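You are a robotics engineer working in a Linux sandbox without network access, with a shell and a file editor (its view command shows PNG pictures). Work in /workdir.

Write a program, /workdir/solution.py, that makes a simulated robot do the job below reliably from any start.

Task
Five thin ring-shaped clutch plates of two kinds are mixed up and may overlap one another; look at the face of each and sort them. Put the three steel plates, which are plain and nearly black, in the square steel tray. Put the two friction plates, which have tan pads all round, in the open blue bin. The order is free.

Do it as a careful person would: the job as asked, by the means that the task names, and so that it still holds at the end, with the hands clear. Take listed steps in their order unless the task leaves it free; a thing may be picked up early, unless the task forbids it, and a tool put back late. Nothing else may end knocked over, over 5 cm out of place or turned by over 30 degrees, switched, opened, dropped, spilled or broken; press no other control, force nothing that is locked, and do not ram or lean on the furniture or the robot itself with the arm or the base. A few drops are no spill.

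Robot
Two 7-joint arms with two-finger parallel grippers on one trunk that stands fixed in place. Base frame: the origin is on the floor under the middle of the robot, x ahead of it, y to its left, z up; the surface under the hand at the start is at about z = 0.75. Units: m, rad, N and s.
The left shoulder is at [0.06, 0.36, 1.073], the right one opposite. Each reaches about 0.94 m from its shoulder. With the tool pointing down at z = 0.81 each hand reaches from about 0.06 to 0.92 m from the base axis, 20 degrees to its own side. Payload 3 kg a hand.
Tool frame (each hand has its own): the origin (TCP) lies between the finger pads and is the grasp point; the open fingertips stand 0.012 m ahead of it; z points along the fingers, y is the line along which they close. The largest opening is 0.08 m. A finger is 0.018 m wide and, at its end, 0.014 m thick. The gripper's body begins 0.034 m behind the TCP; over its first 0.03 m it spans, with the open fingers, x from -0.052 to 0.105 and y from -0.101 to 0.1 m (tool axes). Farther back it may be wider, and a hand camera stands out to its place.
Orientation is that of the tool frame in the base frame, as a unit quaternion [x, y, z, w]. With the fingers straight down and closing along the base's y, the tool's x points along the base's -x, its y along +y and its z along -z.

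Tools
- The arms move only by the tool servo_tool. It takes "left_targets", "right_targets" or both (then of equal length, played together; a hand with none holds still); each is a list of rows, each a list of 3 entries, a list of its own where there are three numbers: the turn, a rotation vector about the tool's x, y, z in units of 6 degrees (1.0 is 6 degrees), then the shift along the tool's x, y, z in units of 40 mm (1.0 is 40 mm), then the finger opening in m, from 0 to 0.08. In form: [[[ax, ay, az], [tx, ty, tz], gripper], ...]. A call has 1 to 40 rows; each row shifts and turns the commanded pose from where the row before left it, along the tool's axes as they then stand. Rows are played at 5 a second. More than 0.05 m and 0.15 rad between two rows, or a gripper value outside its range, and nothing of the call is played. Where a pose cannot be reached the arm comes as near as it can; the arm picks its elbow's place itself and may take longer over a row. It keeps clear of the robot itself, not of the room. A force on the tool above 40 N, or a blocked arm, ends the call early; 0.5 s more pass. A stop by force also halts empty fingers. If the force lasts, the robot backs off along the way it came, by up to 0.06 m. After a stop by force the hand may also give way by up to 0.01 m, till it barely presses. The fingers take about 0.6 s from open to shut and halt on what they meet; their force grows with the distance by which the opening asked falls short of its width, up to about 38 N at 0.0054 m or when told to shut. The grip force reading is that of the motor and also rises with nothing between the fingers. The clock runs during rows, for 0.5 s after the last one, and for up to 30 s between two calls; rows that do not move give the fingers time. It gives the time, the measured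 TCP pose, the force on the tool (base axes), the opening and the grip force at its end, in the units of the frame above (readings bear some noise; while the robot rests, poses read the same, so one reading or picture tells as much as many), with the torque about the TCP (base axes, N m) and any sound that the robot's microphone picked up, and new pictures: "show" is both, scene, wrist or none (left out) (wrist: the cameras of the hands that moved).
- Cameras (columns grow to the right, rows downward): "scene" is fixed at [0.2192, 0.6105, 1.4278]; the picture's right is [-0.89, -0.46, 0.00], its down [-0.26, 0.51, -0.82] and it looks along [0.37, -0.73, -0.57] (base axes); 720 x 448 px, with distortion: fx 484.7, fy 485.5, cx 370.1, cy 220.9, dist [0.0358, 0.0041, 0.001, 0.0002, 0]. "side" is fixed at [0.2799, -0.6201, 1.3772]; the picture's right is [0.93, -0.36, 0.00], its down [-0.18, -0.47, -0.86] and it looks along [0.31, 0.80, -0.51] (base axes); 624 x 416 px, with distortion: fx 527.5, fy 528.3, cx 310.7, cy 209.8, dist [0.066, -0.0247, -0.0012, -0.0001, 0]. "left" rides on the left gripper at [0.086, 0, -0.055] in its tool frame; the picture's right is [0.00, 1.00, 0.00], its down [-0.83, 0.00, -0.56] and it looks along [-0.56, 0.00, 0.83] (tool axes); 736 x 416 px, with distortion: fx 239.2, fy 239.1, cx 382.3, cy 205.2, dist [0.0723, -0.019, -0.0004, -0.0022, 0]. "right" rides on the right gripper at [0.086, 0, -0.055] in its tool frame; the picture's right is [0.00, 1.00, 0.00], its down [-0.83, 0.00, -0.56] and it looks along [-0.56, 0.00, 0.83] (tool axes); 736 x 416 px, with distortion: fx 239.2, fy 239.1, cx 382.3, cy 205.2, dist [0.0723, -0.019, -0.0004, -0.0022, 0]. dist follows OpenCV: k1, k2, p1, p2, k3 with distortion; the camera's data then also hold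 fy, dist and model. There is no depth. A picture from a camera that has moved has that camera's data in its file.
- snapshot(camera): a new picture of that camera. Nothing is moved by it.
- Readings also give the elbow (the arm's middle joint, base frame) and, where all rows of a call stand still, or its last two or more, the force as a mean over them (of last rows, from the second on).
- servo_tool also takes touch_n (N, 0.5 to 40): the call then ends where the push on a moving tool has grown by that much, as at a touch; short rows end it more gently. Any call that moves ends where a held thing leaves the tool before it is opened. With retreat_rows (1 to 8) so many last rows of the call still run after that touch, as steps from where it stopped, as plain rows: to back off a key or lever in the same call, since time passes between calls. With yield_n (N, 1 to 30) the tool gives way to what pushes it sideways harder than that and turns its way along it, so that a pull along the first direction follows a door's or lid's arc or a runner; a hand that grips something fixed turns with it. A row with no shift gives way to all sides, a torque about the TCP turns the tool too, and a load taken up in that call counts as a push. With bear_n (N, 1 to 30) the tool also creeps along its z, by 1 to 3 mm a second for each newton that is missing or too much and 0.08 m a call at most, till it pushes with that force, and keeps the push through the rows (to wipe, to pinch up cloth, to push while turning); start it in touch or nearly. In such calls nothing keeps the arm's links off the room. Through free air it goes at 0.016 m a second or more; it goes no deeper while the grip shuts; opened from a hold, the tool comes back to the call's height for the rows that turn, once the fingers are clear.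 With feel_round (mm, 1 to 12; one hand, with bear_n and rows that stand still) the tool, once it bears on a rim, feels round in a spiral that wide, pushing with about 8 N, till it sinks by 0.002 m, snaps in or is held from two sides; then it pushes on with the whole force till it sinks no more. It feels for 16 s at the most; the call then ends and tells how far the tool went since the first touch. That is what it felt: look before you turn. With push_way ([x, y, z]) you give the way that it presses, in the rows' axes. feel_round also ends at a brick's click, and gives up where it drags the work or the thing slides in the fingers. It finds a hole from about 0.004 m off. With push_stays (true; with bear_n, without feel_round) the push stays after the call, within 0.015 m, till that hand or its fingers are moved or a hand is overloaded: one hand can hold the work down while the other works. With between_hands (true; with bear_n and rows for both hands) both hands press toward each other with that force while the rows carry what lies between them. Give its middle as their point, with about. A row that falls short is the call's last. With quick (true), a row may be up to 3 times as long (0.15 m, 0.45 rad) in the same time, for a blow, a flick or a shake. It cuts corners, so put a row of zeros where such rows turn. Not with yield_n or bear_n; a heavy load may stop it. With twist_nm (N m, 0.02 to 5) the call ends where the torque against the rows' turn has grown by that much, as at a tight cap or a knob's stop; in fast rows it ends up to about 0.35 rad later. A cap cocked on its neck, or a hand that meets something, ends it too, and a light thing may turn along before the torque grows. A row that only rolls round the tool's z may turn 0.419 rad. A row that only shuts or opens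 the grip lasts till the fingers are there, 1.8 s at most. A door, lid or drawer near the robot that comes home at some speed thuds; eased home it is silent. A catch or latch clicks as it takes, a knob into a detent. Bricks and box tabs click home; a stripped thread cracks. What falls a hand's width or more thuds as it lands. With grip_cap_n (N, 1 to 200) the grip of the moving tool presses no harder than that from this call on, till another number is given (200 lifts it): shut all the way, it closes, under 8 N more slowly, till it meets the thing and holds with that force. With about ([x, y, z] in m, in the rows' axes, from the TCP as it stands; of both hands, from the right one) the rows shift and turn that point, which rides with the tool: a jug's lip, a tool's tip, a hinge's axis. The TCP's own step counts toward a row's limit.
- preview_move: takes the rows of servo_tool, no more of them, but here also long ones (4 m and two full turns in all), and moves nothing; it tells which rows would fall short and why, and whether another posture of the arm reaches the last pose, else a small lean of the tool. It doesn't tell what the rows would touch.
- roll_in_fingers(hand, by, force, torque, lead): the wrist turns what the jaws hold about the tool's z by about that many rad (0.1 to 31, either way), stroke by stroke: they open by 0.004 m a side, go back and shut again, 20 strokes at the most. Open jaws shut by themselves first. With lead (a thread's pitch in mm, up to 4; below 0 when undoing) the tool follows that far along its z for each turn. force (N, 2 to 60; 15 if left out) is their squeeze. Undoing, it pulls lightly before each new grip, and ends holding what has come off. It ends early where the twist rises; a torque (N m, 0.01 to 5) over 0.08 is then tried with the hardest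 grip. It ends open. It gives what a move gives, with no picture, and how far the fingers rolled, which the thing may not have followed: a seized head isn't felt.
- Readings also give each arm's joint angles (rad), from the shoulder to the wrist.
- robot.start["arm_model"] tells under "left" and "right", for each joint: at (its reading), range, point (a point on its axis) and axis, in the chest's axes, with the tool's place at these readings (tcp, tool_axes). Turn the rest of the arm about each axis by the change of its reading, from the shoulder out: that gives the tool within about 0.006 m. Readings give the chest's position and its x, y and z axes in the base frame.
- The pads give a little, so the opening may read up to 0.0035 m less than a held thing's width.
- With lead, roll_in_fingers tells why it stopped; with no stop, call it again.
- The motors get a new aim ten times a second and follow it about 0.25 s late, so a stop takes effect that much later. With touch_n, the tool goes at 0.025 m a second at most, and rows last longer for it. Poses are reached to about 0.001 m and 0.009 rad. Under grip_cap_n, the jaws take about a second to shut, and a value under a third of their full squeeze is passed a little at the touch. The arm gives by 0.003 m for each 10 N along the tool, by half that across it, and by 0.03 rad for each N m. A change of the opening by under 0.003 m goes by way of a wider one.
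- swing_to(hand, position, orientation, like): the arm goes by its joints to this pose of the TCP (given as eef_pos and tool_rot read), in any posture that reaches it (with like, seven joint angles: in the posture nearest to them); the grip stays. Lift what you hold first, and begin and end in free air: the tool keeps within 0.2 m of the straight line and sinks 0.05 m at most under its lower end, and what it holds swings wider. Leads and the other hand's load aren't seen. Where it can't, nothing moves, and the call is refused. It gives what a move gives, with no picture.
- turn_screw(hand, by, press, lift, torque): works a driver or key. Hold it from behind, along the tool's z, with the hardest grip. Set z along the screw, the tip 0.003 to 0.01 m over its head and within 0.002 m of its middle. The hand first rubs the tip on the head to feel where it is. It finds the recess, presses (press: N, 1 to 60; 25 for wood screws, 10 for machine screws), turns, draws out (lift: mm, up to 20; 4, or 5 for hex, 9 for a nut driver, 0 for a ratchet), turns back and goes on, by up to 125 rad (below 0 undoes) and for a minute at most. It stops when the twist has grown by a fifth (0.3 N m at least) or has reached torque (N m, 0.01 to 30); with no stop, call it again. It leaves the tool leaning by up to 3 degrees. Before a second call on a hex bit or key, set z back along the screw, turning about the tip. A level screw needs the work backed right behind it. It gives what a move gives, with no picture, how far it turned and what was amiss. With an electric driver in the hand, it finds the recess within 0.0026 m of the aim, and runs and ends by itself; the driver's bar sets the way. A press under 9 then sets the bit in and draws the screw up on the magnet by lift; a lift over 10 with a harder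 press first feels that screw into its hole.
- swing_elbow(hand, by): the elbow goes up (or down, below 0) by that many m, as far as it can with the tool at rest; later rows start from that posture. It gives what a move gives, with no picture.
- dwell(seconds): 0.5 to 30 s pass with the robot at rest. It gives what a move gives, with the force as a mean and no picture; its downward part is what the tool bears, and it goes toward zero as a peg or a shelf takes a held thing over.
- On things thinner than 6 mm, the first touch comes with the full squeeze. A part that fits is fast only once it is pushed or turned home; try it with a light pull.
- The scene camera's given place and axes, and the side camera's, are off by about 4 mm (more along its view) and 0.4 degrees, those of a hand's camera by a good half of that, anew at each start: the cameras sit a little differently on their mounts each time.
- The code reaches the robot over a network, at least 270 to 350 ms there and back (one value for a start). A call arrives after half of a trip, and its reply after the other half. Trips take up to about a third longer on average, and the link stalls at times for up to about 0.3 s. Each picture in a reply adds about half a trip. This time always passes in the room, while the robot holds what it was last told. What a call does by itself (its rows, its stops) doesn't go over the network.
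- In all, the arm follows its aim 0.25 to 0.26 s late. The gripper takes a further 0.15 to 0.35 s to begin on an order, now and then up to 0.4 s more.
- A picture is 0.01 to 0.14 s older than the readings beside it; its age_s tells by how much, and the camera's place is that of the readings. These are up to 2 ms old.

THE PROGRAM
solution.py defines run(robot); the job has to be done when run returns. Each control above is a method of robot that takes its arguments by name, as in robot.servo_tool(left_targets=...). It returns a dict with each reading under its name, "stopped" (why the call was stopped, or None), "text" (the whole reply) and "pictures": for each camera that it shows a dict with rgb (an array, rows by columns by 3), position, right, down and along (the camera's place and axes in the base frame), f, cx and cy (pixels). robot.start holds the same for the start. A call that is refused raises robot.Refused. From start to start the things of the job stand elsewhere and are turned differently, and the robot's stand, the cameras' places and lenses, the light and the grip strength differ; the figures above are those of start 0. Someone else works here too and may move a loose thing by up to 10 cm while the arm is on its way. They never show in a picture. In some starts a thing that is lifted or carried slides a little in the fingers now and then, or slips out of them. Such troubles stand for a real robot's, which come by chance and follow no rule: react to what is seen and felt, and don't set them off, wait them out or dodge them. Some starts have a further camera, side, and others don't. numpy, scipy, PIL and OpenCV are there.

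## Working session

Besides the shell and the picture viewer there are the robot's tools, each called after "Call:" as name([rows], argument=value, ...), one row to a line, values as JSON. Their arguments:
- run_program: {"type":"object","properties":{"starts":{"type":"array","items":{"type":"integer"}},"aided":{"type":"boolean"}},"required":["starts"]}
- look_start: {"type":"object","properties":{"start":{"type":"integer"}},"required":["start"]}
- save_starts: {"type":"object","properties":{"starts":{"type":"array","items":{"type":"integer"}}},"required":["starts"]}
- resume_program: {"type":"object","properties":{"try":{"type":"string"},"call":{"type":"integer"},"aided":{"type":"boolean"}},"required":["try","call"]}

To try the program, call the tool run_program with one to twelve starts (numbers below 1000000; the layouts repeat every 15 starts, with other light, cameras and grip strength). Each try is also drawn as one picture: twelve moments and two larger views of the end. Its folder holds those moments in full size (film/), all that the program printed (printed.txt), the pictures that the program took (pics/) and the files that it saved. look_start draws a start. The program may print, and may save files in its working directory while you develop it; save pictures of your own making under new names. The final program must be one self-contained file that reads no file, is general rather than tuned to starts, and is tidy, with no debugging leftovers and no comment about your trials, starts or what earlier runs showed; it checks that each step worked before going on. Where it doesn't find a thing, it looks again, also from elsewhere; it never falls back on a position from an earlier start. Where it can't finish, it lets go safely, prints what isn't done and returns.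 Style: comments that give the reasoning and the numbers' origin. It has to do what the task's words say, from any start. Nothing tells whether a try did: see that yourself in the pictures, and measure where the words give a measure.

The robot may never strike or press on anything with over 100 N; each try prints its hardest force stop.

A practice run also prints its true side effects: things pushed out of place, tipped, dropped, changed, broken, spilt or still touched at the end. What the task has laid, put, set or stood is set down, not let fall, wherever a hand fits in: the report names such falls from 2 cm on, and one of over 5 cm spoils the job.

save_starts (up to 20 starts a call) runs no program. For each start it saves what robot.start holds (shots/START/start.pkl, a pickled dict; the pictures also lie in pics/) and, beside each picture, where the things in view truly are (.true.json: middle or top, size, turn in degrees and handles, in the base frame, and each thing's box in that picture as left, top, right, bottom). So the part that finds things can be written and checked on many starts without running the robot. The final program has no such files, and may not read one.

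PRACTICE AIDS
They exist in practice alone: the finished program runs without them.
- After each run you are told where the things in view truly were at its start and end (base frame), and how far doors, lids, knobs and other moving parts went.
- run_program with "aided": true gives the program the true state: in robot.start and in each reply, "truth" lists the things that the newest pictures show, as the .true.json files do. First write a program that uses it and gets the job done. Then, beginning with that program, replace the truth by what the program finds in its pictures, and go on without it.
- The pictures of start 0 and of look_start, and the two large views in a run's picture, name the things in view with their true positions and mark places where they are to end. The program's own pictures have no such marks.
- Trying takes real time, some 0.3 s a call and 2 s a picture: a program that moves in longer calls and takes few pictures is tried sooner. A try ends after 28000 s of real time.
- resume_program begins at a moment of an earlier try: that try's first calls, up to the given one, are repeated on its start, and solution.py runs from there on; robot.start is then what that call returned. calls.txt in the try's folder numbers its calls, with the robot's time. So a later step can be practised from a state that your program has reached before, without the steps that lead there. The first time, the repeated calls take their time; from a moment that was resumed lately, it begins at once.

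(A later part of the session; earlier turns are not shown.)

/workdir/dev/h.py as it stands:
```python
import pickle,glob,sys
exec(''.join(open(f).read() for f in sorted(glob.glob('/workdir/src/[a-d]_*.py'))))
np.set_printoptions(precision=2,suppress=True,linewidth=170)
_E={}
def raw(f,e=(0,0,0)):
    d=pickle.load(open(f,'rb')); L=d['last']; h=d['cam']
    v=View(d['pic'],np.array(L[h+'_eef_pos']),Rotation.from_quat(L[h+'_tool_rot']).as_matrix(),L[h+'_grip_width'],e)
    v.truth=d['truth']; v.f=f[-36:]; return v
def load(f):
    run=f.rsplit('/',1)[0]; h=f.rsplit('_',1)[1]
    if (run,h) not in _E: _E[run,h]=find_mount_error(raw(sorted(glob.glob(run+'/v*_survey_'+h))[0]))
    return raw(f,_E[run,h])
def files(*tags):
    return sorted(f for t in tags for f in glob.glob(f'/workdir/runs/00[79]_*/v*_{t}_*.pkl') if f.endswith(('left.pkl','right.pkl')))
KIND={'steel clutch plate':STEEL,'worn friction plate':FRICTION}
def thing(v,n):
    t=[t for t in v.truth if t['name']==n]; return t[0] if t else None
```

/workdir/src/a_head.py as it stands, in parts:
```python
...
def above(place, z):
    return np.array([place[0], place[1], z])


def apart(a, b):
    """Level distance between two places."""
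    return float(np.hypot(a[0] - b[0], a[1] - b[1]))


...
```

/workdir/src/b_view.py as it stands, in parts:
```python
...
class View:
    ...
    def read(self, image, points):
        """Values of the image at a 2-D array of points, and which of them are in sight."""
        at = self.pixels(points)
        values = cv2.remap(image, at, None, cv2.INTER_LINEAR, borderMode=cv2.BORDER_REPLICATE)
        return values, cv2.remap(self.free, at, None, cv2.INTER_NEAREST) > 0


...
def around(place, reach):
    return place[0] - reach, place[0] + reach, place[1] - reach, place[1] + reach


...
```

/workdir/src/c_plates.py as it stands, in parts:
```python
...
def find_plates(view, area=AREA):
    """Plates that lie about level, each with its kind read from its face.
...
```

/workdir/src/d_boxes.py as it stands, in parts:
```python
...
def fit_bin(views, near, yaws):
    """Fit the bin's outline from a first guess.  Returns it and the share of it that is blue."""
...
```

```bash
cd /workdir && cat dev/e7.py dev/held.py dev/pm.py; ls runs | tail -20; ls shots | head -30
```

```text
def run(robot):
    b=B(robot)
    known={}
    def look(cam,tag):
        r=robot.snapshot(camera=cam); T=r['truth']
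        pickle.dump({'pic':r['pictures'][cam],'cam':cam,'last':{k:v for k,v in b.last.items() if k!='pictures'},'truth':T},open(f'v{b.n:02d}_{tag}_{cam}.pkl','wb')); b.n+=1
        log('LOOK',tag,b.last['clock'],[(t['name'].split()[-2][:5],t['centre'],t['yaw'],t['tilt']) for t in sorted(T,key=lambda t:t['centre'][1]) if t['name'] in ('steel clutch plate','worn friction plate','parts bin','steel soaking tray')])
        for t in T:
            if t['name'] in ('parts bin','steel soaking tray'):
                if t['name'] in known and np.linalg.norm(np.subtract(t['centre'],known[t['name']]['centre']))>0.01: print('MOVED',tag,b.last['clock'],known[t['name']],t)
                known[t['name']]=t
        return T
    def allr(T): return [t for t in T if t['name'] in ('steel clutch plate','worn friction plate')]
    def rings(T): return sorted([t for t in allr(T) if t['centre'][2]<0.77 and t['centre'][2]>0.7
         and all(np.linalg.norm(np.subtract(t['centre'],k['centre'])[:2])>0.075 for k in known.values())],key=lambda t:t['centre'][1])
    park={'left':[0.5,0.42,1.12],'right':[0.5,-0.42,1.12]}
    b.go('left',[0.55,0.2,1.12],DOWN@Ry(8)); b.go('right',[0.55,-0.2,1.12],DOWN@Ry(8))
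    T=look('left','survey'); T=look('right','survey'); rs=rings(T)
    cur=None
    for k in range(7):
        if not rs: break
        t=rs[0]; steel='steel' in t['name']; h='left' if steel else 'right'; o='right' if steel else 'left'
        if cur!=h: b.go(o,park[o],DOWN); cur=h
        c=np.array(t['centre'])
        b.go(h,[c[0]+0.03,c[1]+0.02,0.96],DOWN@Ry(20),0.08)
        rs=rings(look(h,'mid'))
        if not rs: break
        t=rs[0]
        if ('steel' in t['name'])!=steel: continue
        c=np.array(t['centre']); dy=0 if steel else -0.048
        b.go(h,[c[0],c[1]+dy,0.83],DOWN,0.036 if steel else 0.026)
        t=min(rings(look(h,'hover')),key=lambda t:np.linalg.norm(np.subtract(t['centre'],c)))
        if np.linalg.norm(np.subtract(t['centre'],c))>0.004: 
            print('MOVED',c,t); b.go(h,[c[0],c[1]+dy,0.96]); continue
        b.go(h,[c[0],c[1]+dy,0.775],step=0.02)
        look(h,'low')
        b.go(h,[c[0],c[1]+dy,0.755],step=0.001,touch_n=3)
        b.go(h,g=0.08 if steel else 0.0)
        p,_=b.cmd[h]
        b.go(h,p+[0,0,0.02],step=0.007)
        look(h,'held')
        Bn=np.array(known['parts bin']['centre'])
        if steel:
            Tr=np.array(known['steel soaking tray']['centre'])
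            b.go(h,[p[0]+0.012,p[1],0.811],step=0.02)
            b.go(h,[p[0]+0.012,Tr[1],0.811],step=0.025)
            look(h,'via')
            Tr=np.array(known['steel soaking tray']['centre'])
            b.go(h,[Tr[0],Tr[1],0.811],step=0.025)
            look(h,'overtray')
            Tr=np.array(known['steel soaking tray']['centre'])
            b.go(h,[Tr[0],Tr[1]+0.012*(k/2-1),0.782],step=0.015)
            b.go(h,[Tr[0],Tr[1]+0.012*(k/2-1),0.755],step=0.0015,touch_n=3)
            p,_=b.cmd[h]
            b.go(h,g=0.04)
            b.go(h,[p[0],p[1],0.96],step=0.025)
            b.go(h,[p[0],p[1],0.96],DOWN@Ry(15),0.08)
            look(h,'aftertray')
        else:
            b.go(h,p+[0.015,0,0.15],step=0.025)
            look(h,'via')
            Bn=np.array(known['parts bin']['centre'])
            b.go(h,[Bn[0]-0.005,Bn[1]-0.06,0.92],step=0.025)
            look(h,'overbin')
            Bn=np.array(known['parts bin']['centre']); yaw=known['parts bin']['yaw']
            R=Rz(yaw+14)@DOWN@Rx(43)@Ry(-0.5)
            cc=np.array([0,0.0485,0.009])
            def at(z): return np.array([Bn[0],Bn[1],z])+Rz(yaw)@[-0.0045,-0.025,0]-R@cc
            b.go(h,at(0.90),R,step=0.025)
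            T=look(h,'tilted'); p,Q=b.pose(h)
            cc=Q.T@(min(allr(T),key=lambda t:np.linalg.norm(t['centre']-p))['centre']-p)
            if np.linalg.norm(cc)>0.08: cc=np.array([0,0.0485,0.009])
            b.go(h,at(0.84),R,step=0.015)
            look(h,'inbin')
            b.go(h,at(0.805),R,step=0.012)
            b.go(h,at(0.775),R,step=0.002,touch_n=2.5)
            p,Q=b.pose(h); log('centre',p+Q@cc)
            b.go(h,g=0.02)
            b.go(h,p+[0,0,0.16],R,step=0.02)
            b.go(h,[Bn[0],Bn[1],0.98],DOWN@Ry(15),0.08)
            look(h,'afterbin')
        rs=rs[1:] if len(rs)>1 else rs
    b.go('left',[0.55,0.3,1.12],DOWN@Ry(8)); b.go('right',[0.55,-0.2,1.12],DOWN@Ry(8));b.go('left',[0.55,0.2,1.12],DOWN@Ry(8))
    look('left','end'); look('right','end')
import sys,glob,pickle,numpy as np,re
from scipy.spatial.transform import Rotation as Rot
for run in sys.argv[1:]:
    print('==',run)
    line=''
    for f in sorted(glob.glob(run+'/v*.pkl')):
        d=pickle.load(open(f,'rb')); tag=f.split('/')[-1].split('_')[1]; h=d['cam']
        if tag not in('held','via','overtray','overbin','tilted','inbin'): continue
        L=d['last']; p=np.array(L[h+'_eef_pos']); R=Rot.from_quat(L[h+'_tool_rot']).as_matrix()
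        rs=[t for t in d['truth'] if t['name'] in('steel clutch plate','worn friction plate')]
        t=min(rs,key=lambda t:np.linalg.norm(t['centre']-p-R@[0,0.048,0.01]))
        c=R.T@(t['centre']-p)*1000
        if tag=='held': print(line); line=f"{h[0]} {t['name'][:5]} t{L['clock']} f{L[h+'_finger_force']}"
        line+=f" |{tag[:5]} {c[0]:.0f},{c[1]:.0f},{c[2]:.0f} t{t['tilt']} w{L[h+'_grip_width']*1000:.1f}"
    print(line)
    for l in open(run+'/log.txt'):
        if 'left the tool' in l or '40 N' in l: print('   !',re.sub(r'err.* w ',' w ',l.strip())[:170])
import sys,cv2,pickle,numpy as np
out=sys.argv[1]; cols=int(sys.argv[2]); ims=[]
for f in sys.argv[3:]:
    d=pickle.load(open(f,'rb')); p=d['pic'] if 'pic' in d else d
    im=np.ascontiguousarray(p['rgb'][:,:,::-1]); c=np.zeros((416,736,3),np.uint8); c[:min(416,im.shape[0]),:min(736,im.shape[1])]=im[:416,:736]
    cv2.putText(c,f[-34:],(5,410),0,0.5,(0,255,255),1); ims.append(c)
while len(ims)%cols: ims.append(ims[0]*0)
cv2.imwrite(out,np.vstack([np.hstack(ims[i:i+cols]) for i in range(0,len(ims),cols)]))
007_start4
007_start5
008_start1
008_start2
008_start4
009_start10
009_start11
009_start12
009_start13
009_start14
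009_start2
009_start4
009_start6
009_start7
009_start8
009_start9
010_start12
011_start13
012_start12
013_start13
0
1
10
11
12
13
14
2
3
4
5
6
7
8
9
```

View /workdir/start0/pics/000_scene.png

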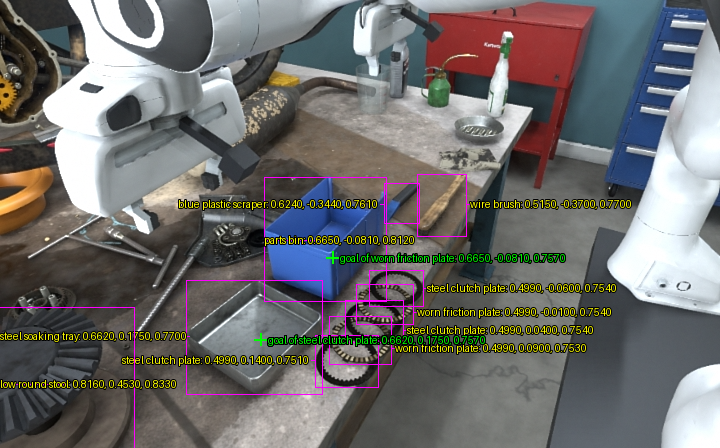

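```bash
cd /workdir && ls runs/009_start12 | head -70 && cat runs/009_start12/log.txt | grep -v LOOK | cut -c1-220 | head -60
```

```text
calls.txt
film
film.png
log.txt
pics
printed.txt
solution.py
v00_survey_left.pkl
v01_survey_right.pkl
v02_mid_left.pkl
v03_hover_left.pkl
v04_low_left.pkl
v05_held_left.pkl
v06_via_left.pkl
v07_overtray_left.pkl
v08_aftertray_left.pkl
v09_mid_right.pkl
v10_hover_right.pkl
v11_low_right.pkl
v12_held_right.pkl
v13_via_right.pkl
v14_overbin_right.pkl
v15_tilted_right.pkl
v16_inbin_right.pkl
v17_afterbin_right.pkl
v18_mid_left.pkl
v19_hover_left.pkl
v20_low_left.pkl
v21_held_left.pkl
v22_via_left.pkl
v23_overtray_left.pkl
v24_aftertray_left.pkl
v25_mid_right.pkl
v26_hover_right.pkl
v27_low_right.pkl
v28_held_right.pkl
v29_via_right.pkl
v30_overbin_right.pkl
v31_tilted_right.pkl
v32_inbin_right.pkl
v33_afterbin_right.pkl
v34_mid_left.pkl
v35_hover_left.pkl
v36_low_left.pkl
v37_held_left.pkl
v38_via_left.pkl
v39_overtray_left.pkl
v40_aftertray_left.pkl
v41_mid_left.pkl
v42_hover_left.pkl
v43_low_left.pkl
v44_held_left.pkl
v45_via_left.pkl
v46_overtray_left.pkl
v47_aftertray_left.pkl
v48_mid_left.pkl
v49_end_left.pkl
v50_end_right.pkl
go left t=2.0 to [0.55 0.2  1.12] at [0.5505 0.2005 1.1207] err [0.5 0.5 0.7] rot [-0.09 -0.32 -0.35] F [0.1, -0.1, 0.0] T [-0.03, -0.01, -0.01] w 0.0799 f 0.0 stop None
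go right t=3.9 to [ 0.55 -0.2   1.12] at [ 0.5515 -0.1989  1.1202] err [1.5 1.1 0.2] rot [ 0.12  0.02 -0.11] F [0.4, 0.4, 0.4] T [-0.02, -0.01, 0.0] w 0.08 f 0.1 stop None
go right t=7.6 to [ 0.5  -0.42  1.12] at [ 0.4997 -0.4196  1.1194] err [-0.3  0.4 -0.6] rot [0.   0.23 0.  ] F [0.6, -0.3, 0.6] T [-0.02, 0.03, 0.0] w 0.08 f 0.0 stop None
go left t=10.8 to [ 0.579 -0.09   0.96 ] at [ 0.5795 -0.0893  0.9591] err [ 0.5  0.7 -0.9] rot [-0.07  0.04 -0.25] F [-0.6, 0.2, 0.1] T [-0.01, -0.01, -0.03] w 0.0799 f 0.1 stop None
go left t=13.6 to [ 0.549 -0.11   0.83 ] at [ 0.5496 -0.1096  0.83  ] err [0.6 0.4 0. ] rot [ 0.23 -0.23  0.  ] F [0.1, -0.1, -0.4] T [0.0, -0.01, 0.02] w 0.036 f 0.0 stop None
go left t=16.1 to [ 0.549 -0.11   0.775] at [ 0.5489 -0.1099  0.7752] err [-0.1  0.1  0.2] rot [ 0.11 -0.11  0.  ] F [-0.5, -0.9, 0.4] T [0.01, 0.02, -0.01] w 0.036 f 0.2 stop None
go left t=20.7 to [ 0.549 -0.11   0.755] at [ 0.5493 -0.1095  0.7624] err [0.3 0.5 7.4] rot [ 0.11 -0.11  0.  ] F [-0.7, 0.0, 0.4] T [-0.02, -0.01, -0.01] w 0.036 f 0.0 stop stopped in row 15 (left hand): the force on th
go left t=26.6 to [ 0.5493 -0.1095  0.7624] at [ 0.5493 -0.1096  0.7624] err [ 0.  -0.1  0. ] rot [ 0.23 -0.11 -0.11] F [-0.4, -0.7, -0.7] T [0.01, -0.02, -0.01] w 0.0541 f 0.0 stop None
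go left t=28.5 to [ 0.5493 -0.1095  0.7824] at [ 0.5492 -0.1093  0.7813] err [-0.1  0.2 -1.1] rot [ 0.23 -0.11  0.  ] F [-0.7, -0.3, -0.6] T [-0.01, -0.02, -0.01] w 0.0541 f 0.0 stop None
go left t=30.4 to [ 0.5613 -0.1095  0.811 ] at [ 0.561  -0.109   0.8093] err [-0.3  0.5 -1.7] rot [ 0.23 -0.11 -0.11] F [-0.5, 0.4, -1.0] T [-0.02, 0.02, 0.01] w 0.0541 f 0.0 stop None
go left t=34.0 to [0.5613 0.154  0.811 ] at [0.5593 0.1556 0.8098] err [-2.   1.6 -1.2] rot [ 0.23 -0.11 -0.11] F [-0.1, -1.5, -1.5] T [-0.03, 0.02, 0.02] w 0.0541 f 0.0 stop None
go left t=37.3 to [0.723 0.154 0.811] at [0.7228 0.1539 0.8107] err [-0.2 -0.1 -0.3] rot [0.23 0.   0.  ] F [0.9, 0.0, -0.2] T [0.01, -0.02, 0.02] w 0.0541 f 0.0 stop None
go left t=39.8 to [0.723 0.142 0.782] at [0.7229 0.1426 0.7807] err [-0.1  0.6 -1.3] rot [ 0.11 -0.11  0.  ] F [-0.1, 0.3, -0.1] T [0.0, -0.01, -0.02] w 0.0541 f 0.0 stop None
go left t=43.7 to [0.723 0.142 0.755] at [0.723  0.1427 0.7663] err [ 0.   0.7 11.3] rot [ 0.11 -0.11 -0.11] F [0.0, -0.8, 0.7] T [0.02, 0.0, 0.0] w 0.0541 f 0.0 stop stopped in row 14 (left hand): the force on the tool 
go left t=46.1 to [0.723  0.1427 0.7663] at [0.7231 0.1428 0.7663] err [0.1 0.1 0. ] rot [ 0.11 -0.11 -0.11] F [-0.6, -0.5, -0.2] T [-0.02, 0.01, 0.02] w 0.0401 f 0.1 stop None
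go left t=49.1 to [0.723  0.1427 0.96  ] at [0.7219 0.1428 0.9596] err [-1.1  0.1 -0.4] rot [ 0.11 -0.11 -0.11] F [0.4, 0.3, 0.4] T [-0.01, -0.01, 0.01] w 0.0401 f 0.1 stop None
go left t=51.0 to [0.723  0.1427 0.96  ] at [0.7227 0.142  0.9591] err [-0.3 -0.7 -0.9] rot [ 0.23 -0.05  0.03] F [0.6, -0.8, 0.2] T [-0.04, 0.0, -0.03] w 0.0798 f 0.1 stop None
go left t=55.0 to [0.5  0.42 1.12] at [0.5003 0.4197 1.1195] err [ 0.3 -0.3 -0.5] rot [0.11 0.   0.11] F [-0.2, -1.0, -0.3] T [-0.01, 0.0, -0.01] w 0.0798 f 0.1 stop None
go right t=58.6 to [ 0.579 -0.04   0.96 ] at [ 0.5794 -0.0409  0.9592] err [ 0.4 -0.9 -0.8] rot [ 0.23 -0.08  0.04] F [0.4, -0.5, -0.1] T [0.02, -0.01, 0.0] w 0.08 f 0.1 stop None
go right t=61.4 to [ 0.549 -0.108  0.83 ] at [ 0.5488 -0.1086  0.829 ] err [-0.2 -0.6 -1. ] rot [-0.23  0.46  0.  ] F [-0.1, -0.4, 0.4] T [-0.02, 0.0, -0.02] w 0.0264 f 0.2 stop None
go right t=64.0 to [ 0.549 -0.108  0.775] at [ 0.5471 -0.1082  0.7744] err [-1.9 -0.2 -0.6] rot [-0.11  0.23  0.  ] F [-0.2, -0.1, 0.2] T [-0.01, -0.01, 0.02] w 0.0264 f 0.1 stop None
go right t=68.3 to [ 0.549 -0.108  0.755] at [ 0.5484 -0.1082  0.7624] err [-0.6 -0.2  7.4] rot [-0.11  0.23  0.  ] F [-0.5, -0.1, 0.8] T [0.02, -0.02, 0.03] w 0.0264 f 0.1 stop stopped in row 14 (right hand): the force 
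go right t=69.8 to [ 0.5484 -0.1082  0.7624] at [ 0.5484 -0.1082  0.7624] err [0. 0. 0.] rot [-0.11  0.23  0.  ] F [0.0, 0.4, -0.7] T [0.03, 0.0, 0.01] w 0.01 f 42.0 stop None
go right t=71.7 to [ 0.5484 -0.1082  0.7824] at [ 0.5479 -0.1081  0.7829] err [-0.5  0.1  0.5] rot [-0.11  0.23  0.  ] F [0.9, -0.6, -0.2] T [-0.02, 0.02, 0.04] w 0.01 f 41.7 stop None
go right t=74.9 to [ 0.5634 -0.1082  0.9124] at [ 0.5639 -0.1077  0.9125] err [0.5 0.5 0.1] rot [-0.11  0.23  0.  ] F [0.5, -0.9, -0.1] T [-0.03, -0.02, 0.01] w 0.01 f 42.3 stop None
go right t=78.2 to [ 0.71  -0.191  0.92 ] at [ 0.7101 -0.1914  0.9206] err [ 0.1 -0.4  0.6] rot [-0.11  0.23  0.  ] F [-0.1, 0.6, -0.6] T [0.02, 0.03, 0.01] w 0.01 f 41.8 stop None
go right t=81.6 to [ 0.7175 -0.1845  0.9397] at [ 0.7177 -0.1833  0.9403] err [0.2 1.2 0.6] rot [-0.21  0.19 -0.31] F [-0.2, -0.5, -0.4] T [-0.01, 0.0, 0.0] w 0.0102 f 42.1 stop None
go right t=84.6 to [ 0.7179 -0.1842  0.8794] at [ 0.7182 -0.1846  0.8797] err [ 0.3 -0.4  0.3] rot [-0.21  0.19 -0.31] F [0.6, 0.0, -0.6] T [0.0, -0.01, 0.0] w 0.0104 f 41.9 stop None
go right t=87.0 to [ 0.7179 -0.1842  0.8444] at [ 0.7179 -0.1846  0.844 ] err [ 0.  -0.4 -0.4] rot [-0.21  0.19 -0.31] F [0.2, 0.0, -1.0] T [0.03, 0.0, 0.02] w 0.0104 f 42.6 stop None
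go right t=89.7 to [ 0.7179 -0.1842  0.8144] at [ 0.7182 -0.1838  0.8295] err [ 0.3  0.4 15.1] rot [-0.32  0.17 -0.3 ] F [-0.2, 1.0, 0.8] T [0.02, 0.0, -0.01] w 0.0104 f 41.8 stop stopped in row 9 (right hand): the force
centre [ 0.71048821 -0.15542815  0.79025415]
go right t=91.2 to [ 0.7182 -0.1838  0.8295] at [ 0.7183 -0.1839  0.8296] err [ 0.1 -0.1  0.1] rot [-0.21  0.19 -0.31] F [0.6, 0.6, -0.6] T [-0.05, 0.01, 0.01] w 0.0203 f 0.1 stop None
go right t=94.3 to [ 0.7182 -0.1838  0.9895] at [ 0.7178 -0.1835  0.9896] err [-0.4  0.3  0.1] rot [-0.21  0.19 -0.31] F [0.3, 0.0, -0.1] T [0.0, 0.02, 0.03] w 0.0203 f 0.0 stop None
go right t=97.2 to [ 0.715 -0.131  0.98 ] at [ 0.716  -0.1309  0.9811] err [1.  0.1 1.1] rot [ 0.01  0.29 -0.11] F [0.2, -0.4, 0.5] T [0.02, 0.0, -0.03] w 0.0797 f 0.1 stop None
go right t=101.1 to [ 0.5  -0.42  1.12] at [ 0.4995 -0.4203  1.1212] err [-0.5 -0.3  1.2] rot [-0.23  0.   -0.11] F [-1.6, -0.2, 0.2] T [0.02, 0.01, 0.0] w 0.0797 f 0.1 stop None
go left t=104.8 to [0.579 0.01  0.96 ] at [0.5793 0.0094 0.9586] err [ 0.3 -0.6 -1.4] rot [-0.04  0.17  0.23] F [0.3, 0.4, 1.0] T [0.0, -0.02, 0.02] w 0.0798 f 0.0 stop None
go left t=107.5 to [ 0.549 -0.01   0.83 ] at [ 0.5475 -0.0115  0.8303] err [-1.5 -1.5  0.3] rot [ 0.23  0.34 -0.11] F [-1.9, 1.2, 0.1] T [0.02, -0.02, 0.0] w 0.0361 f 0.1 stop None
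go left t=110.0 to [ 0.549 -0.01   0.775] at [ 0.5486 -0.0109  0.7741] err [-0.4 -0.9 -0.9] rot [ 0.11  0.34 -0.11] F [-0.6, 0.3, -0.6] T [0.05, 0.02, 0.03] w 0.0361 f 0.0 stop None
go left t=114.4 to [ 0.549 -0.01   0.755] at [ 0.5476 -0.0112  0.7624] err [-1.4 -1.2  7.4] rot [ 0.11  0.34 -0.11] F [-0.8, -0.3, 0.3] T [-0.01, 0.02, -0.02] w 0.0361 f 0.1 stop stopped in row 15 (left hand): the force 
go left t=120.3 to [ 0.5476 -0.0112  0.7624] at [ 0.5476 -0.0112  0.7625] err [0.  0.  0.1] rot [ 0.11  0.34 -0.11] F [-0.9, 1.1, -0.2] T [0.01, 0.01, -0.01] w 0.0542 f 0.1 stop None
go left t=122.2 to [ 0.5476 -0.0112  0.7824] at [ 0.5475 -0.0105  0.7821] err [-0.1  0.7 -0.3] rot [ 0.23  0.34 -0.11] F [-0.1, 0.5, -0.5] T [0.0, 0.02, -0.02] w 0.0544 f 0.0 stop None
go left t=124.0 to [ 0.5596 -0.0112  0.811 ] at [ 0.56   -0.0107  0.8118] err [0.4 0.5 0.8] rot [ 0.23  0.34 -0.11] F [1.1, 0.9, -0.6] T [0.02, 0.01, 0.01] w 0.0544 f 0.0 stop None
go left t=126.7 to [0.5596 0.152  0.811 ] at [0.5608 0.153  0.8115] err [1.2 1.  0.5] rot [ 0.23  0.34 -0.11] F [0.1, 0.5, -1.1] T [0.08, -0.01, 0.0] w 0.0544 f 0.0 stop None
go left t=130.0 to [0.723 0.152 0.811] at [0.7245 0.1524 0.8095] err [ 1.5  0.4 -1.5] rot [0.   0.11 0.  ] F [0.2, 0.4, -1.6] T [0.02, -0.01, 0.02] w 0.0544 f 0.0 stop None
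go left t=131.9 to [0.723 0.152 0.782] at [0.7241 0.1519 0.7815] err [ 1.1 -0.1 -0.5] rot [0. 0. 0.] F [0.4, -0.6, -0.9] T [0.01, -0.01, 0.01] w 0.0545 f 0.1 stop None
go left t=135.2 to [0.723 0.152 0.755] at [0.7245 0.1513 0.7683] err [ 1.5 -0.7 13.3] rot [0.11 0.   0.  ] F [0.1, 0.1, -0.3] T [0.05, 0.01, 0.02] w 0.0545 f 0.1 stop stopped in row 12 (left hand): the force on the tool 
go left t=137.6 to [0.7245 0.1513 0.7683] at [0.7242 0.1512 0.7683] err [-0.3 -0.1  0. ] rot [0.11 0.   0.  ] F [-1.3, -0.4, -0.3] T [-0.03, -0.02, 0.01] w 0.0405 f 0.0 stop None
go left t=140.4 to [0.7245 0.1513 0.96  ] at [0.7247 0.1513 0.9626] err [0.2 0.  2.6] rot [0.11 0.   0.  ] F [0.0, -0.4, -0.6] T [0.02, 0.01, -0.03] w 0.0405 f 0.1 stop None
go left t=142.4 to [0.7245 0.1513 0.96  ] at [0.7248 0.1527 0.9616] err [0.3 1.4 1.6] rot [ 0.1  -0.05  0.13] F [-0.3, -0.6, -0.1] T [0.02, -0.01, 0.03] w 0.0798 f 0.2 stop None
go left t=146.4 to [0.5  0.42 1.12] at [0.5017 0.4219 1.1204] err [1.7 1.9 0.4] rot [0.   0.   0.34] F [0.6, 0.3, -0.2] T [0.02, 0.0, -0.03] w 0.0798 f 0.1 stop None
go right t=150.3 to [0.579 0.06  0.96 ] at [0.5775 0.0604 0.9622] err [-1.5  0.4  2.2] rot [-0.09  0.15 -0.13] F [0.2, 0.8, 0.1] T [0.0, 0.01, 0.03] w 0.0797 f 0.0 stop None
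go right t=153.0 to [ 0.549 -0.008  0.83 ] at [ 0.5481 -0.0081  0.8317] err [-0.9 -0.1  1.7] rot [-0.11  0.11  0.11] F [0.8, 0.6, 1.0] T [0.0, 0.01, 0.01] w 0.0258 f 0.0 stop None
go right t=155.6 to [ 0.549 -0.008  0.775] at [ 0.5479 -0.0072  0.7771] err [-1.1  0.8  2.1] rot [-0.11  0.11  0.11] F [0.1, 0.2, 0.5] T [0.01, 0.0, -0.01] w 0.0258 f 0.1 stop None
go right t=160.6 to [ 0.549 -0.008  0.755] at [ 0.5474 -0.0073  0.7622] err [-1.6  0.7  7.2] rot [-0.11  0.11  0.11] F [-0.9, -0.3, -0.5] T [-0.02, 0.02, -0.01] w 0.0258 f 0.1 stop stopped in row 18 (right hand): the for
go right t=162.2 to [ 0.5474 -0.0073  0.7622] at [ 0.5475 -0.0073  0.7621] err [ 0.1  0.  -0.1] rot [-0.11  0.11  0.11] F [0.1, 0.1, -0.7] T [-0.03, 0.0, 0.02] w 0.0102 f 41.8 stop None
go right t=164.1 to [ 0.5474 -0.0073  0.7822] at [ 0.5479 -0.0079  0.7818] err [ 0.5 -0.6 -0.4] rot [-0.11  0.11  0.11] F [-0.5, 0.2, -0.2] T [0.0, -0.01, 0.0] w 0.0102 f 42.2 stop None
go right t=167.2 to [ 0.5624 -0.0073  0.9122] at [ 0.5635 -0.0067  0.9129] err [1.1 0.6 0.7] rot [-0.11  0.23  0.11] F [0.4, -0.9, -0.9] T [-0.02, -0.01, 0.0] w 0.0102 f 42.0 stop None
go right t=171.1 to [ 0.71  -0.191  0.92 ] at [ 0.7105 -0.1922  0.9193] err [ 0.5 -1.2 -0.7] rot [-0.11  0.11  0.11] F [0.6, -0.5, -0.3] T [-0.01, 0.01, 0.01] w 0.0102 f 42.2 stop None
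go right t=174.4 to [ 0.7175 -0.1845  0.9397] at [ 0.7186 -0.1856  0.9391] err [ 1.1 -1.1 -0.6] rot [-0.17  0.06 -0.01] F [-0.1, 0.0, -0.6] T [0.0, -0.04, -0.01] w 0.0101 f 42.2 stop None
go right t=177.1 to [ 0.719  -0.1845  0.8802] at [ 0.7205 -0.185   0.8798] err [ 1.5 -0.5 -0.4] rot [-0.17  0.06 -0.01] F [0.8, 0.0, -1.1] T [0.02, 0.0, -0.02] w 0.0102 f 41.5 stop None
```

```bash
cd /workdir && d=runs/009_start12; python3 dev/pm.py /tmp/a.png 3 $d/v00* $d/v01* $d/v02* $d/v03* $d/v05* $d/v07* $d/v08* $d/v12* $d/v14* $d/v15* $d/v16* $d/v17*
```

```text
(no output)
```

View /tmp/a.png

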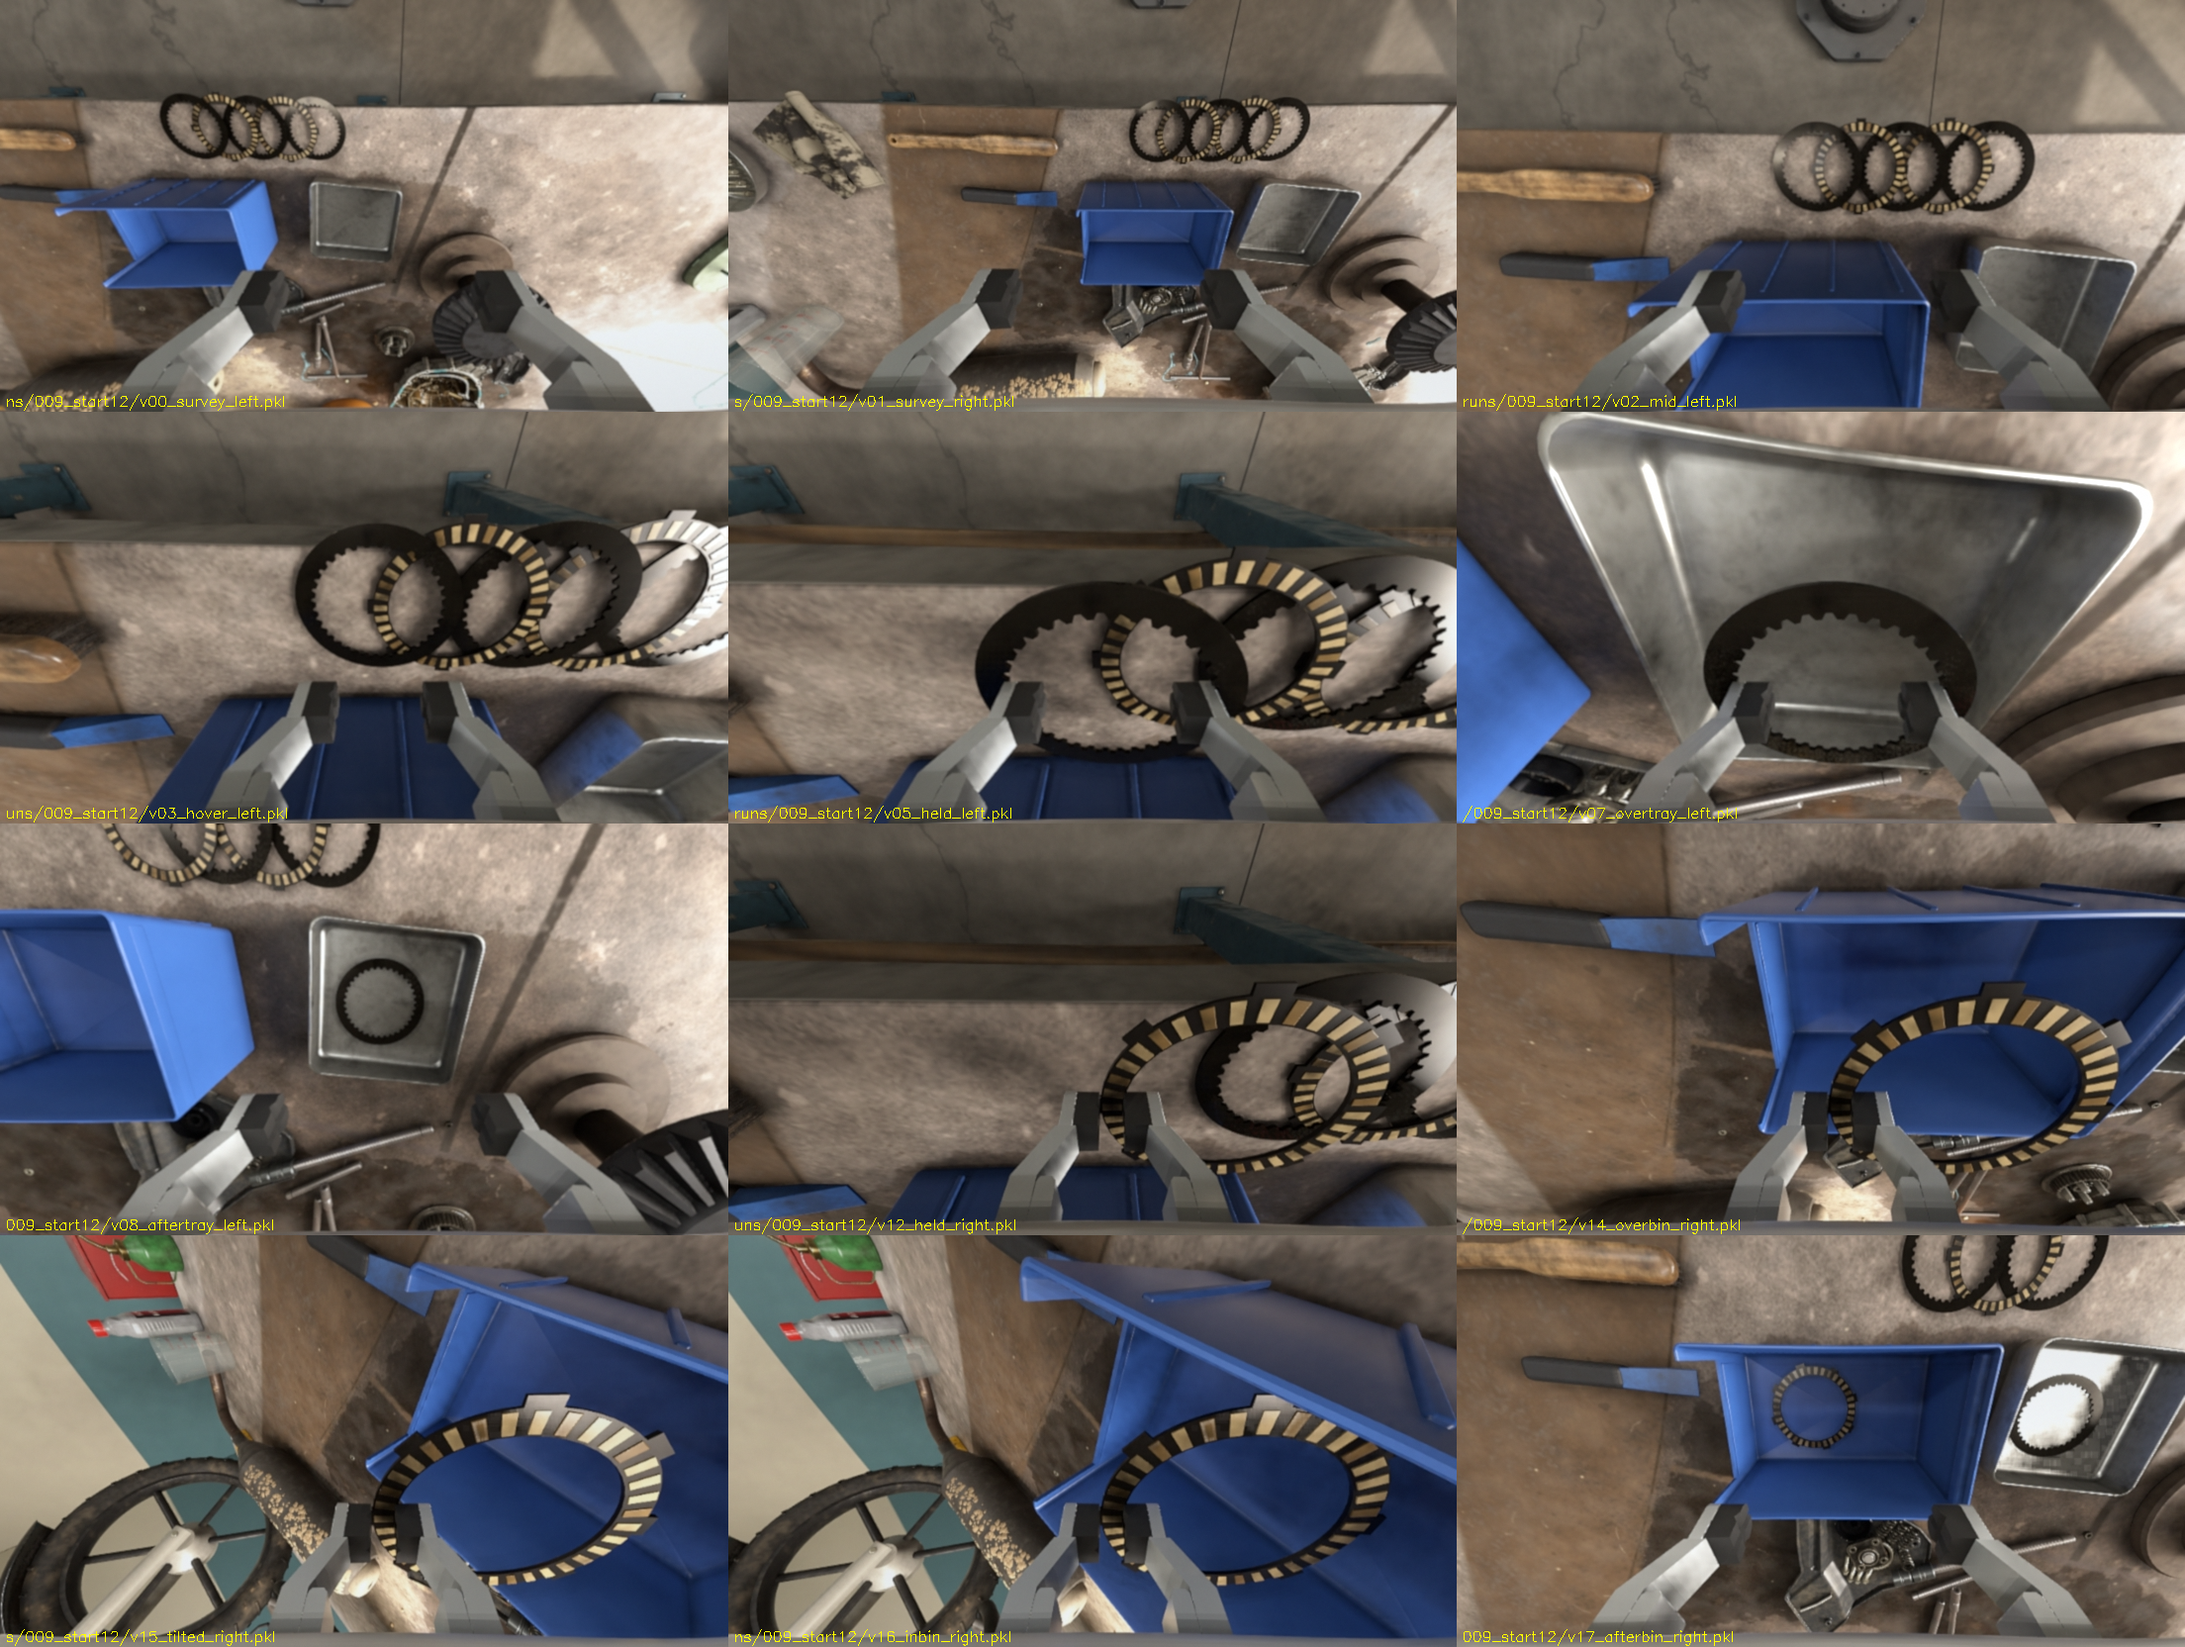

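```bash
cd /workdir && python3 dev/held.py runs/007_start* runs/009_start* | grep -E "^r worn|!" | cut -c1-200; cat > dev/t11.py <<'E'
exec(open('/workdir/dev/h.py').read())
import json
for s in range(15):
    T={}
    for f in glob.glob(f'/workdir/shots/{s}/pics/*.true.json'):
        d=json.load(open(f)); d=d if isinstance(d,list) else d.get('things',d)
        for t in d: T.setdefault(t['name'],t)
    g=lambda n:np.array(T[n].get('centre',T[n].get('middle')))
    tr,b,st=g('steel soaking tray'),g('parts bin'),g('low round stool')
    B=Box(above(b,BENCH),0,BIN_HALF,BIN_TOP)
    print(s,tr[:2],T['steel soaking tray']['yaw'],b[:2],'to stool edge',round(apart(tr,st)-0.107,3),'to bin',round(B.gap(tr[None]),3),T['steel soaking tray']['size'])
E
python3 dev/t11.py
```

```text
r worn  t56.3 f38.3 |held 2,49,8 t3 w10.2 |via 2,49,9 t3 w10.2 |overb 2,49,9 t3 w10.2 |tilte 2,48,8 t35 w10.1 |inbin 2,48,8 t35 w10.2
r worn  t130.4 f37.7 |held 1,48,9 t2 w10.1 |via 1,49,9 t2 w10.1 |overb 1,49,9 t1 w10.1 |tilte 1,49,9 t37 w10.1 |inbin 0,48,10 t37 w10.1
0 [0.66 0.17] -7.0 [ 0.67 -0.08] to stool edge 0.211 to bin 0.139 [0.17, 0.17, 0.04]Traceback (most recent call last):
  File "/workdir/dev/held.py", line 16, in <module>
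    for l in open(run+'/log.txt'):
             ~~~~^^^^^^^^^^^^^^^^
FileNotFoundError: [Errno 2] No such file or directory: 'runs/007_start0/log.txt'
Traceback (most recent call last):
  File "/workdir/dev/t11.py", line 9, in <module>
    tr,b,st=g('steel soaking tray'),g('parts bin'),g('low round stool')
                                                   ~^^^^^^^^^^^^^^^^^^^
  File "/workdir/dev/t11.py", line 8, in <lambda>
    g=lambda n:np.array(T[n].get('centre',T[n].get('middle')))
                        ~^^^
KeyError: 'low round stool'
```

```bash
cd /workdir && cat > dev/t12.py <<'E'
exec(open('/workdir/dev/h.py').read())
import time
for tag in ('mid','hover'):
    E={STEEL:[],FRICTION:[]}; miss=0; Bn=[]
    for f in files(tag):
        v=load(f)
        ts=[t for t in v.truth if t['name'] in KIND]
        if not ts: continue
        aim=v.tcp-([0.03,0.02,0] if tag=='mid' else ([0,-0.048,0] if 'right' in f else 0))
        t=min(ts,key=lambda t:apart(t['centre'],aim))
        if apart(t['centre'],aim)>0.01: continue
        ps=[p for p in find_plates(v,around(aim,0.08)) if p.kind==KIND[t['name']] and apart(p.centre,aim)<0.02]
        if not ps: miss+=1; print('miss',f[-40:]); continue
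        E[ps[0].kind].append([*(1000*(ps[0].centre-t['centre'])[:2]),ps[0].score])
        b=thing(v,'parts bin')
        if b and tag=='mid':
            B,sh=fit_bin([v],b['centre'],[0]); Bn.append([1000*apart(B.centre,b['centre']),abs(B.yaw),sh])
    for k in E:
        e=np.array(E[k]); print(tag,k,len(e),'mean',e.mean(0),'sd',e.std(0),'min',e.min(0),'max',e.max(0))
    if Bn: print('bin',np.percentile(Bn,[0,10,50,90,100],axis=0))
E
time python3 dev/t12.py
```

```text
mid steel 54 mean [-0.14 -0.61  0.78] sd [0.72 0.58 0.09] min [-1.5 -1.8  0.6] max [2.2  1.3  0.96]
mid friction 33 mean [ 0.36 -0.33  0.86] sd [0.82 0.57 0.07] min [-1.6 -1.6  0.5] max [2.3 0.9 0.9]
bin [[0.17 0.   0.82]
 [0.64 0.03 0.89]
 [1.62 0.24 0.95]
 [2.59 0.74 0.98]
 [4.74 1.39 0.99]]
miss rkdir/runs/009_start7/v43_hover_left.pkl
hover steel 35 mean [ 0.19 -0.01  0.88] sd [0.98 0.5  0.08] min [-2.1  -1.2   0.69] max [1.5  1.   1.01]
hover friction 32 mean [1.02 0.34 0.84] sd [0.68 0.51 0.06] min [-0.6  -0.9   0.56] max [2.4 1.3 0.9]
real	1m10.261s
user	0m40.150s
sys	0m2.874s
```

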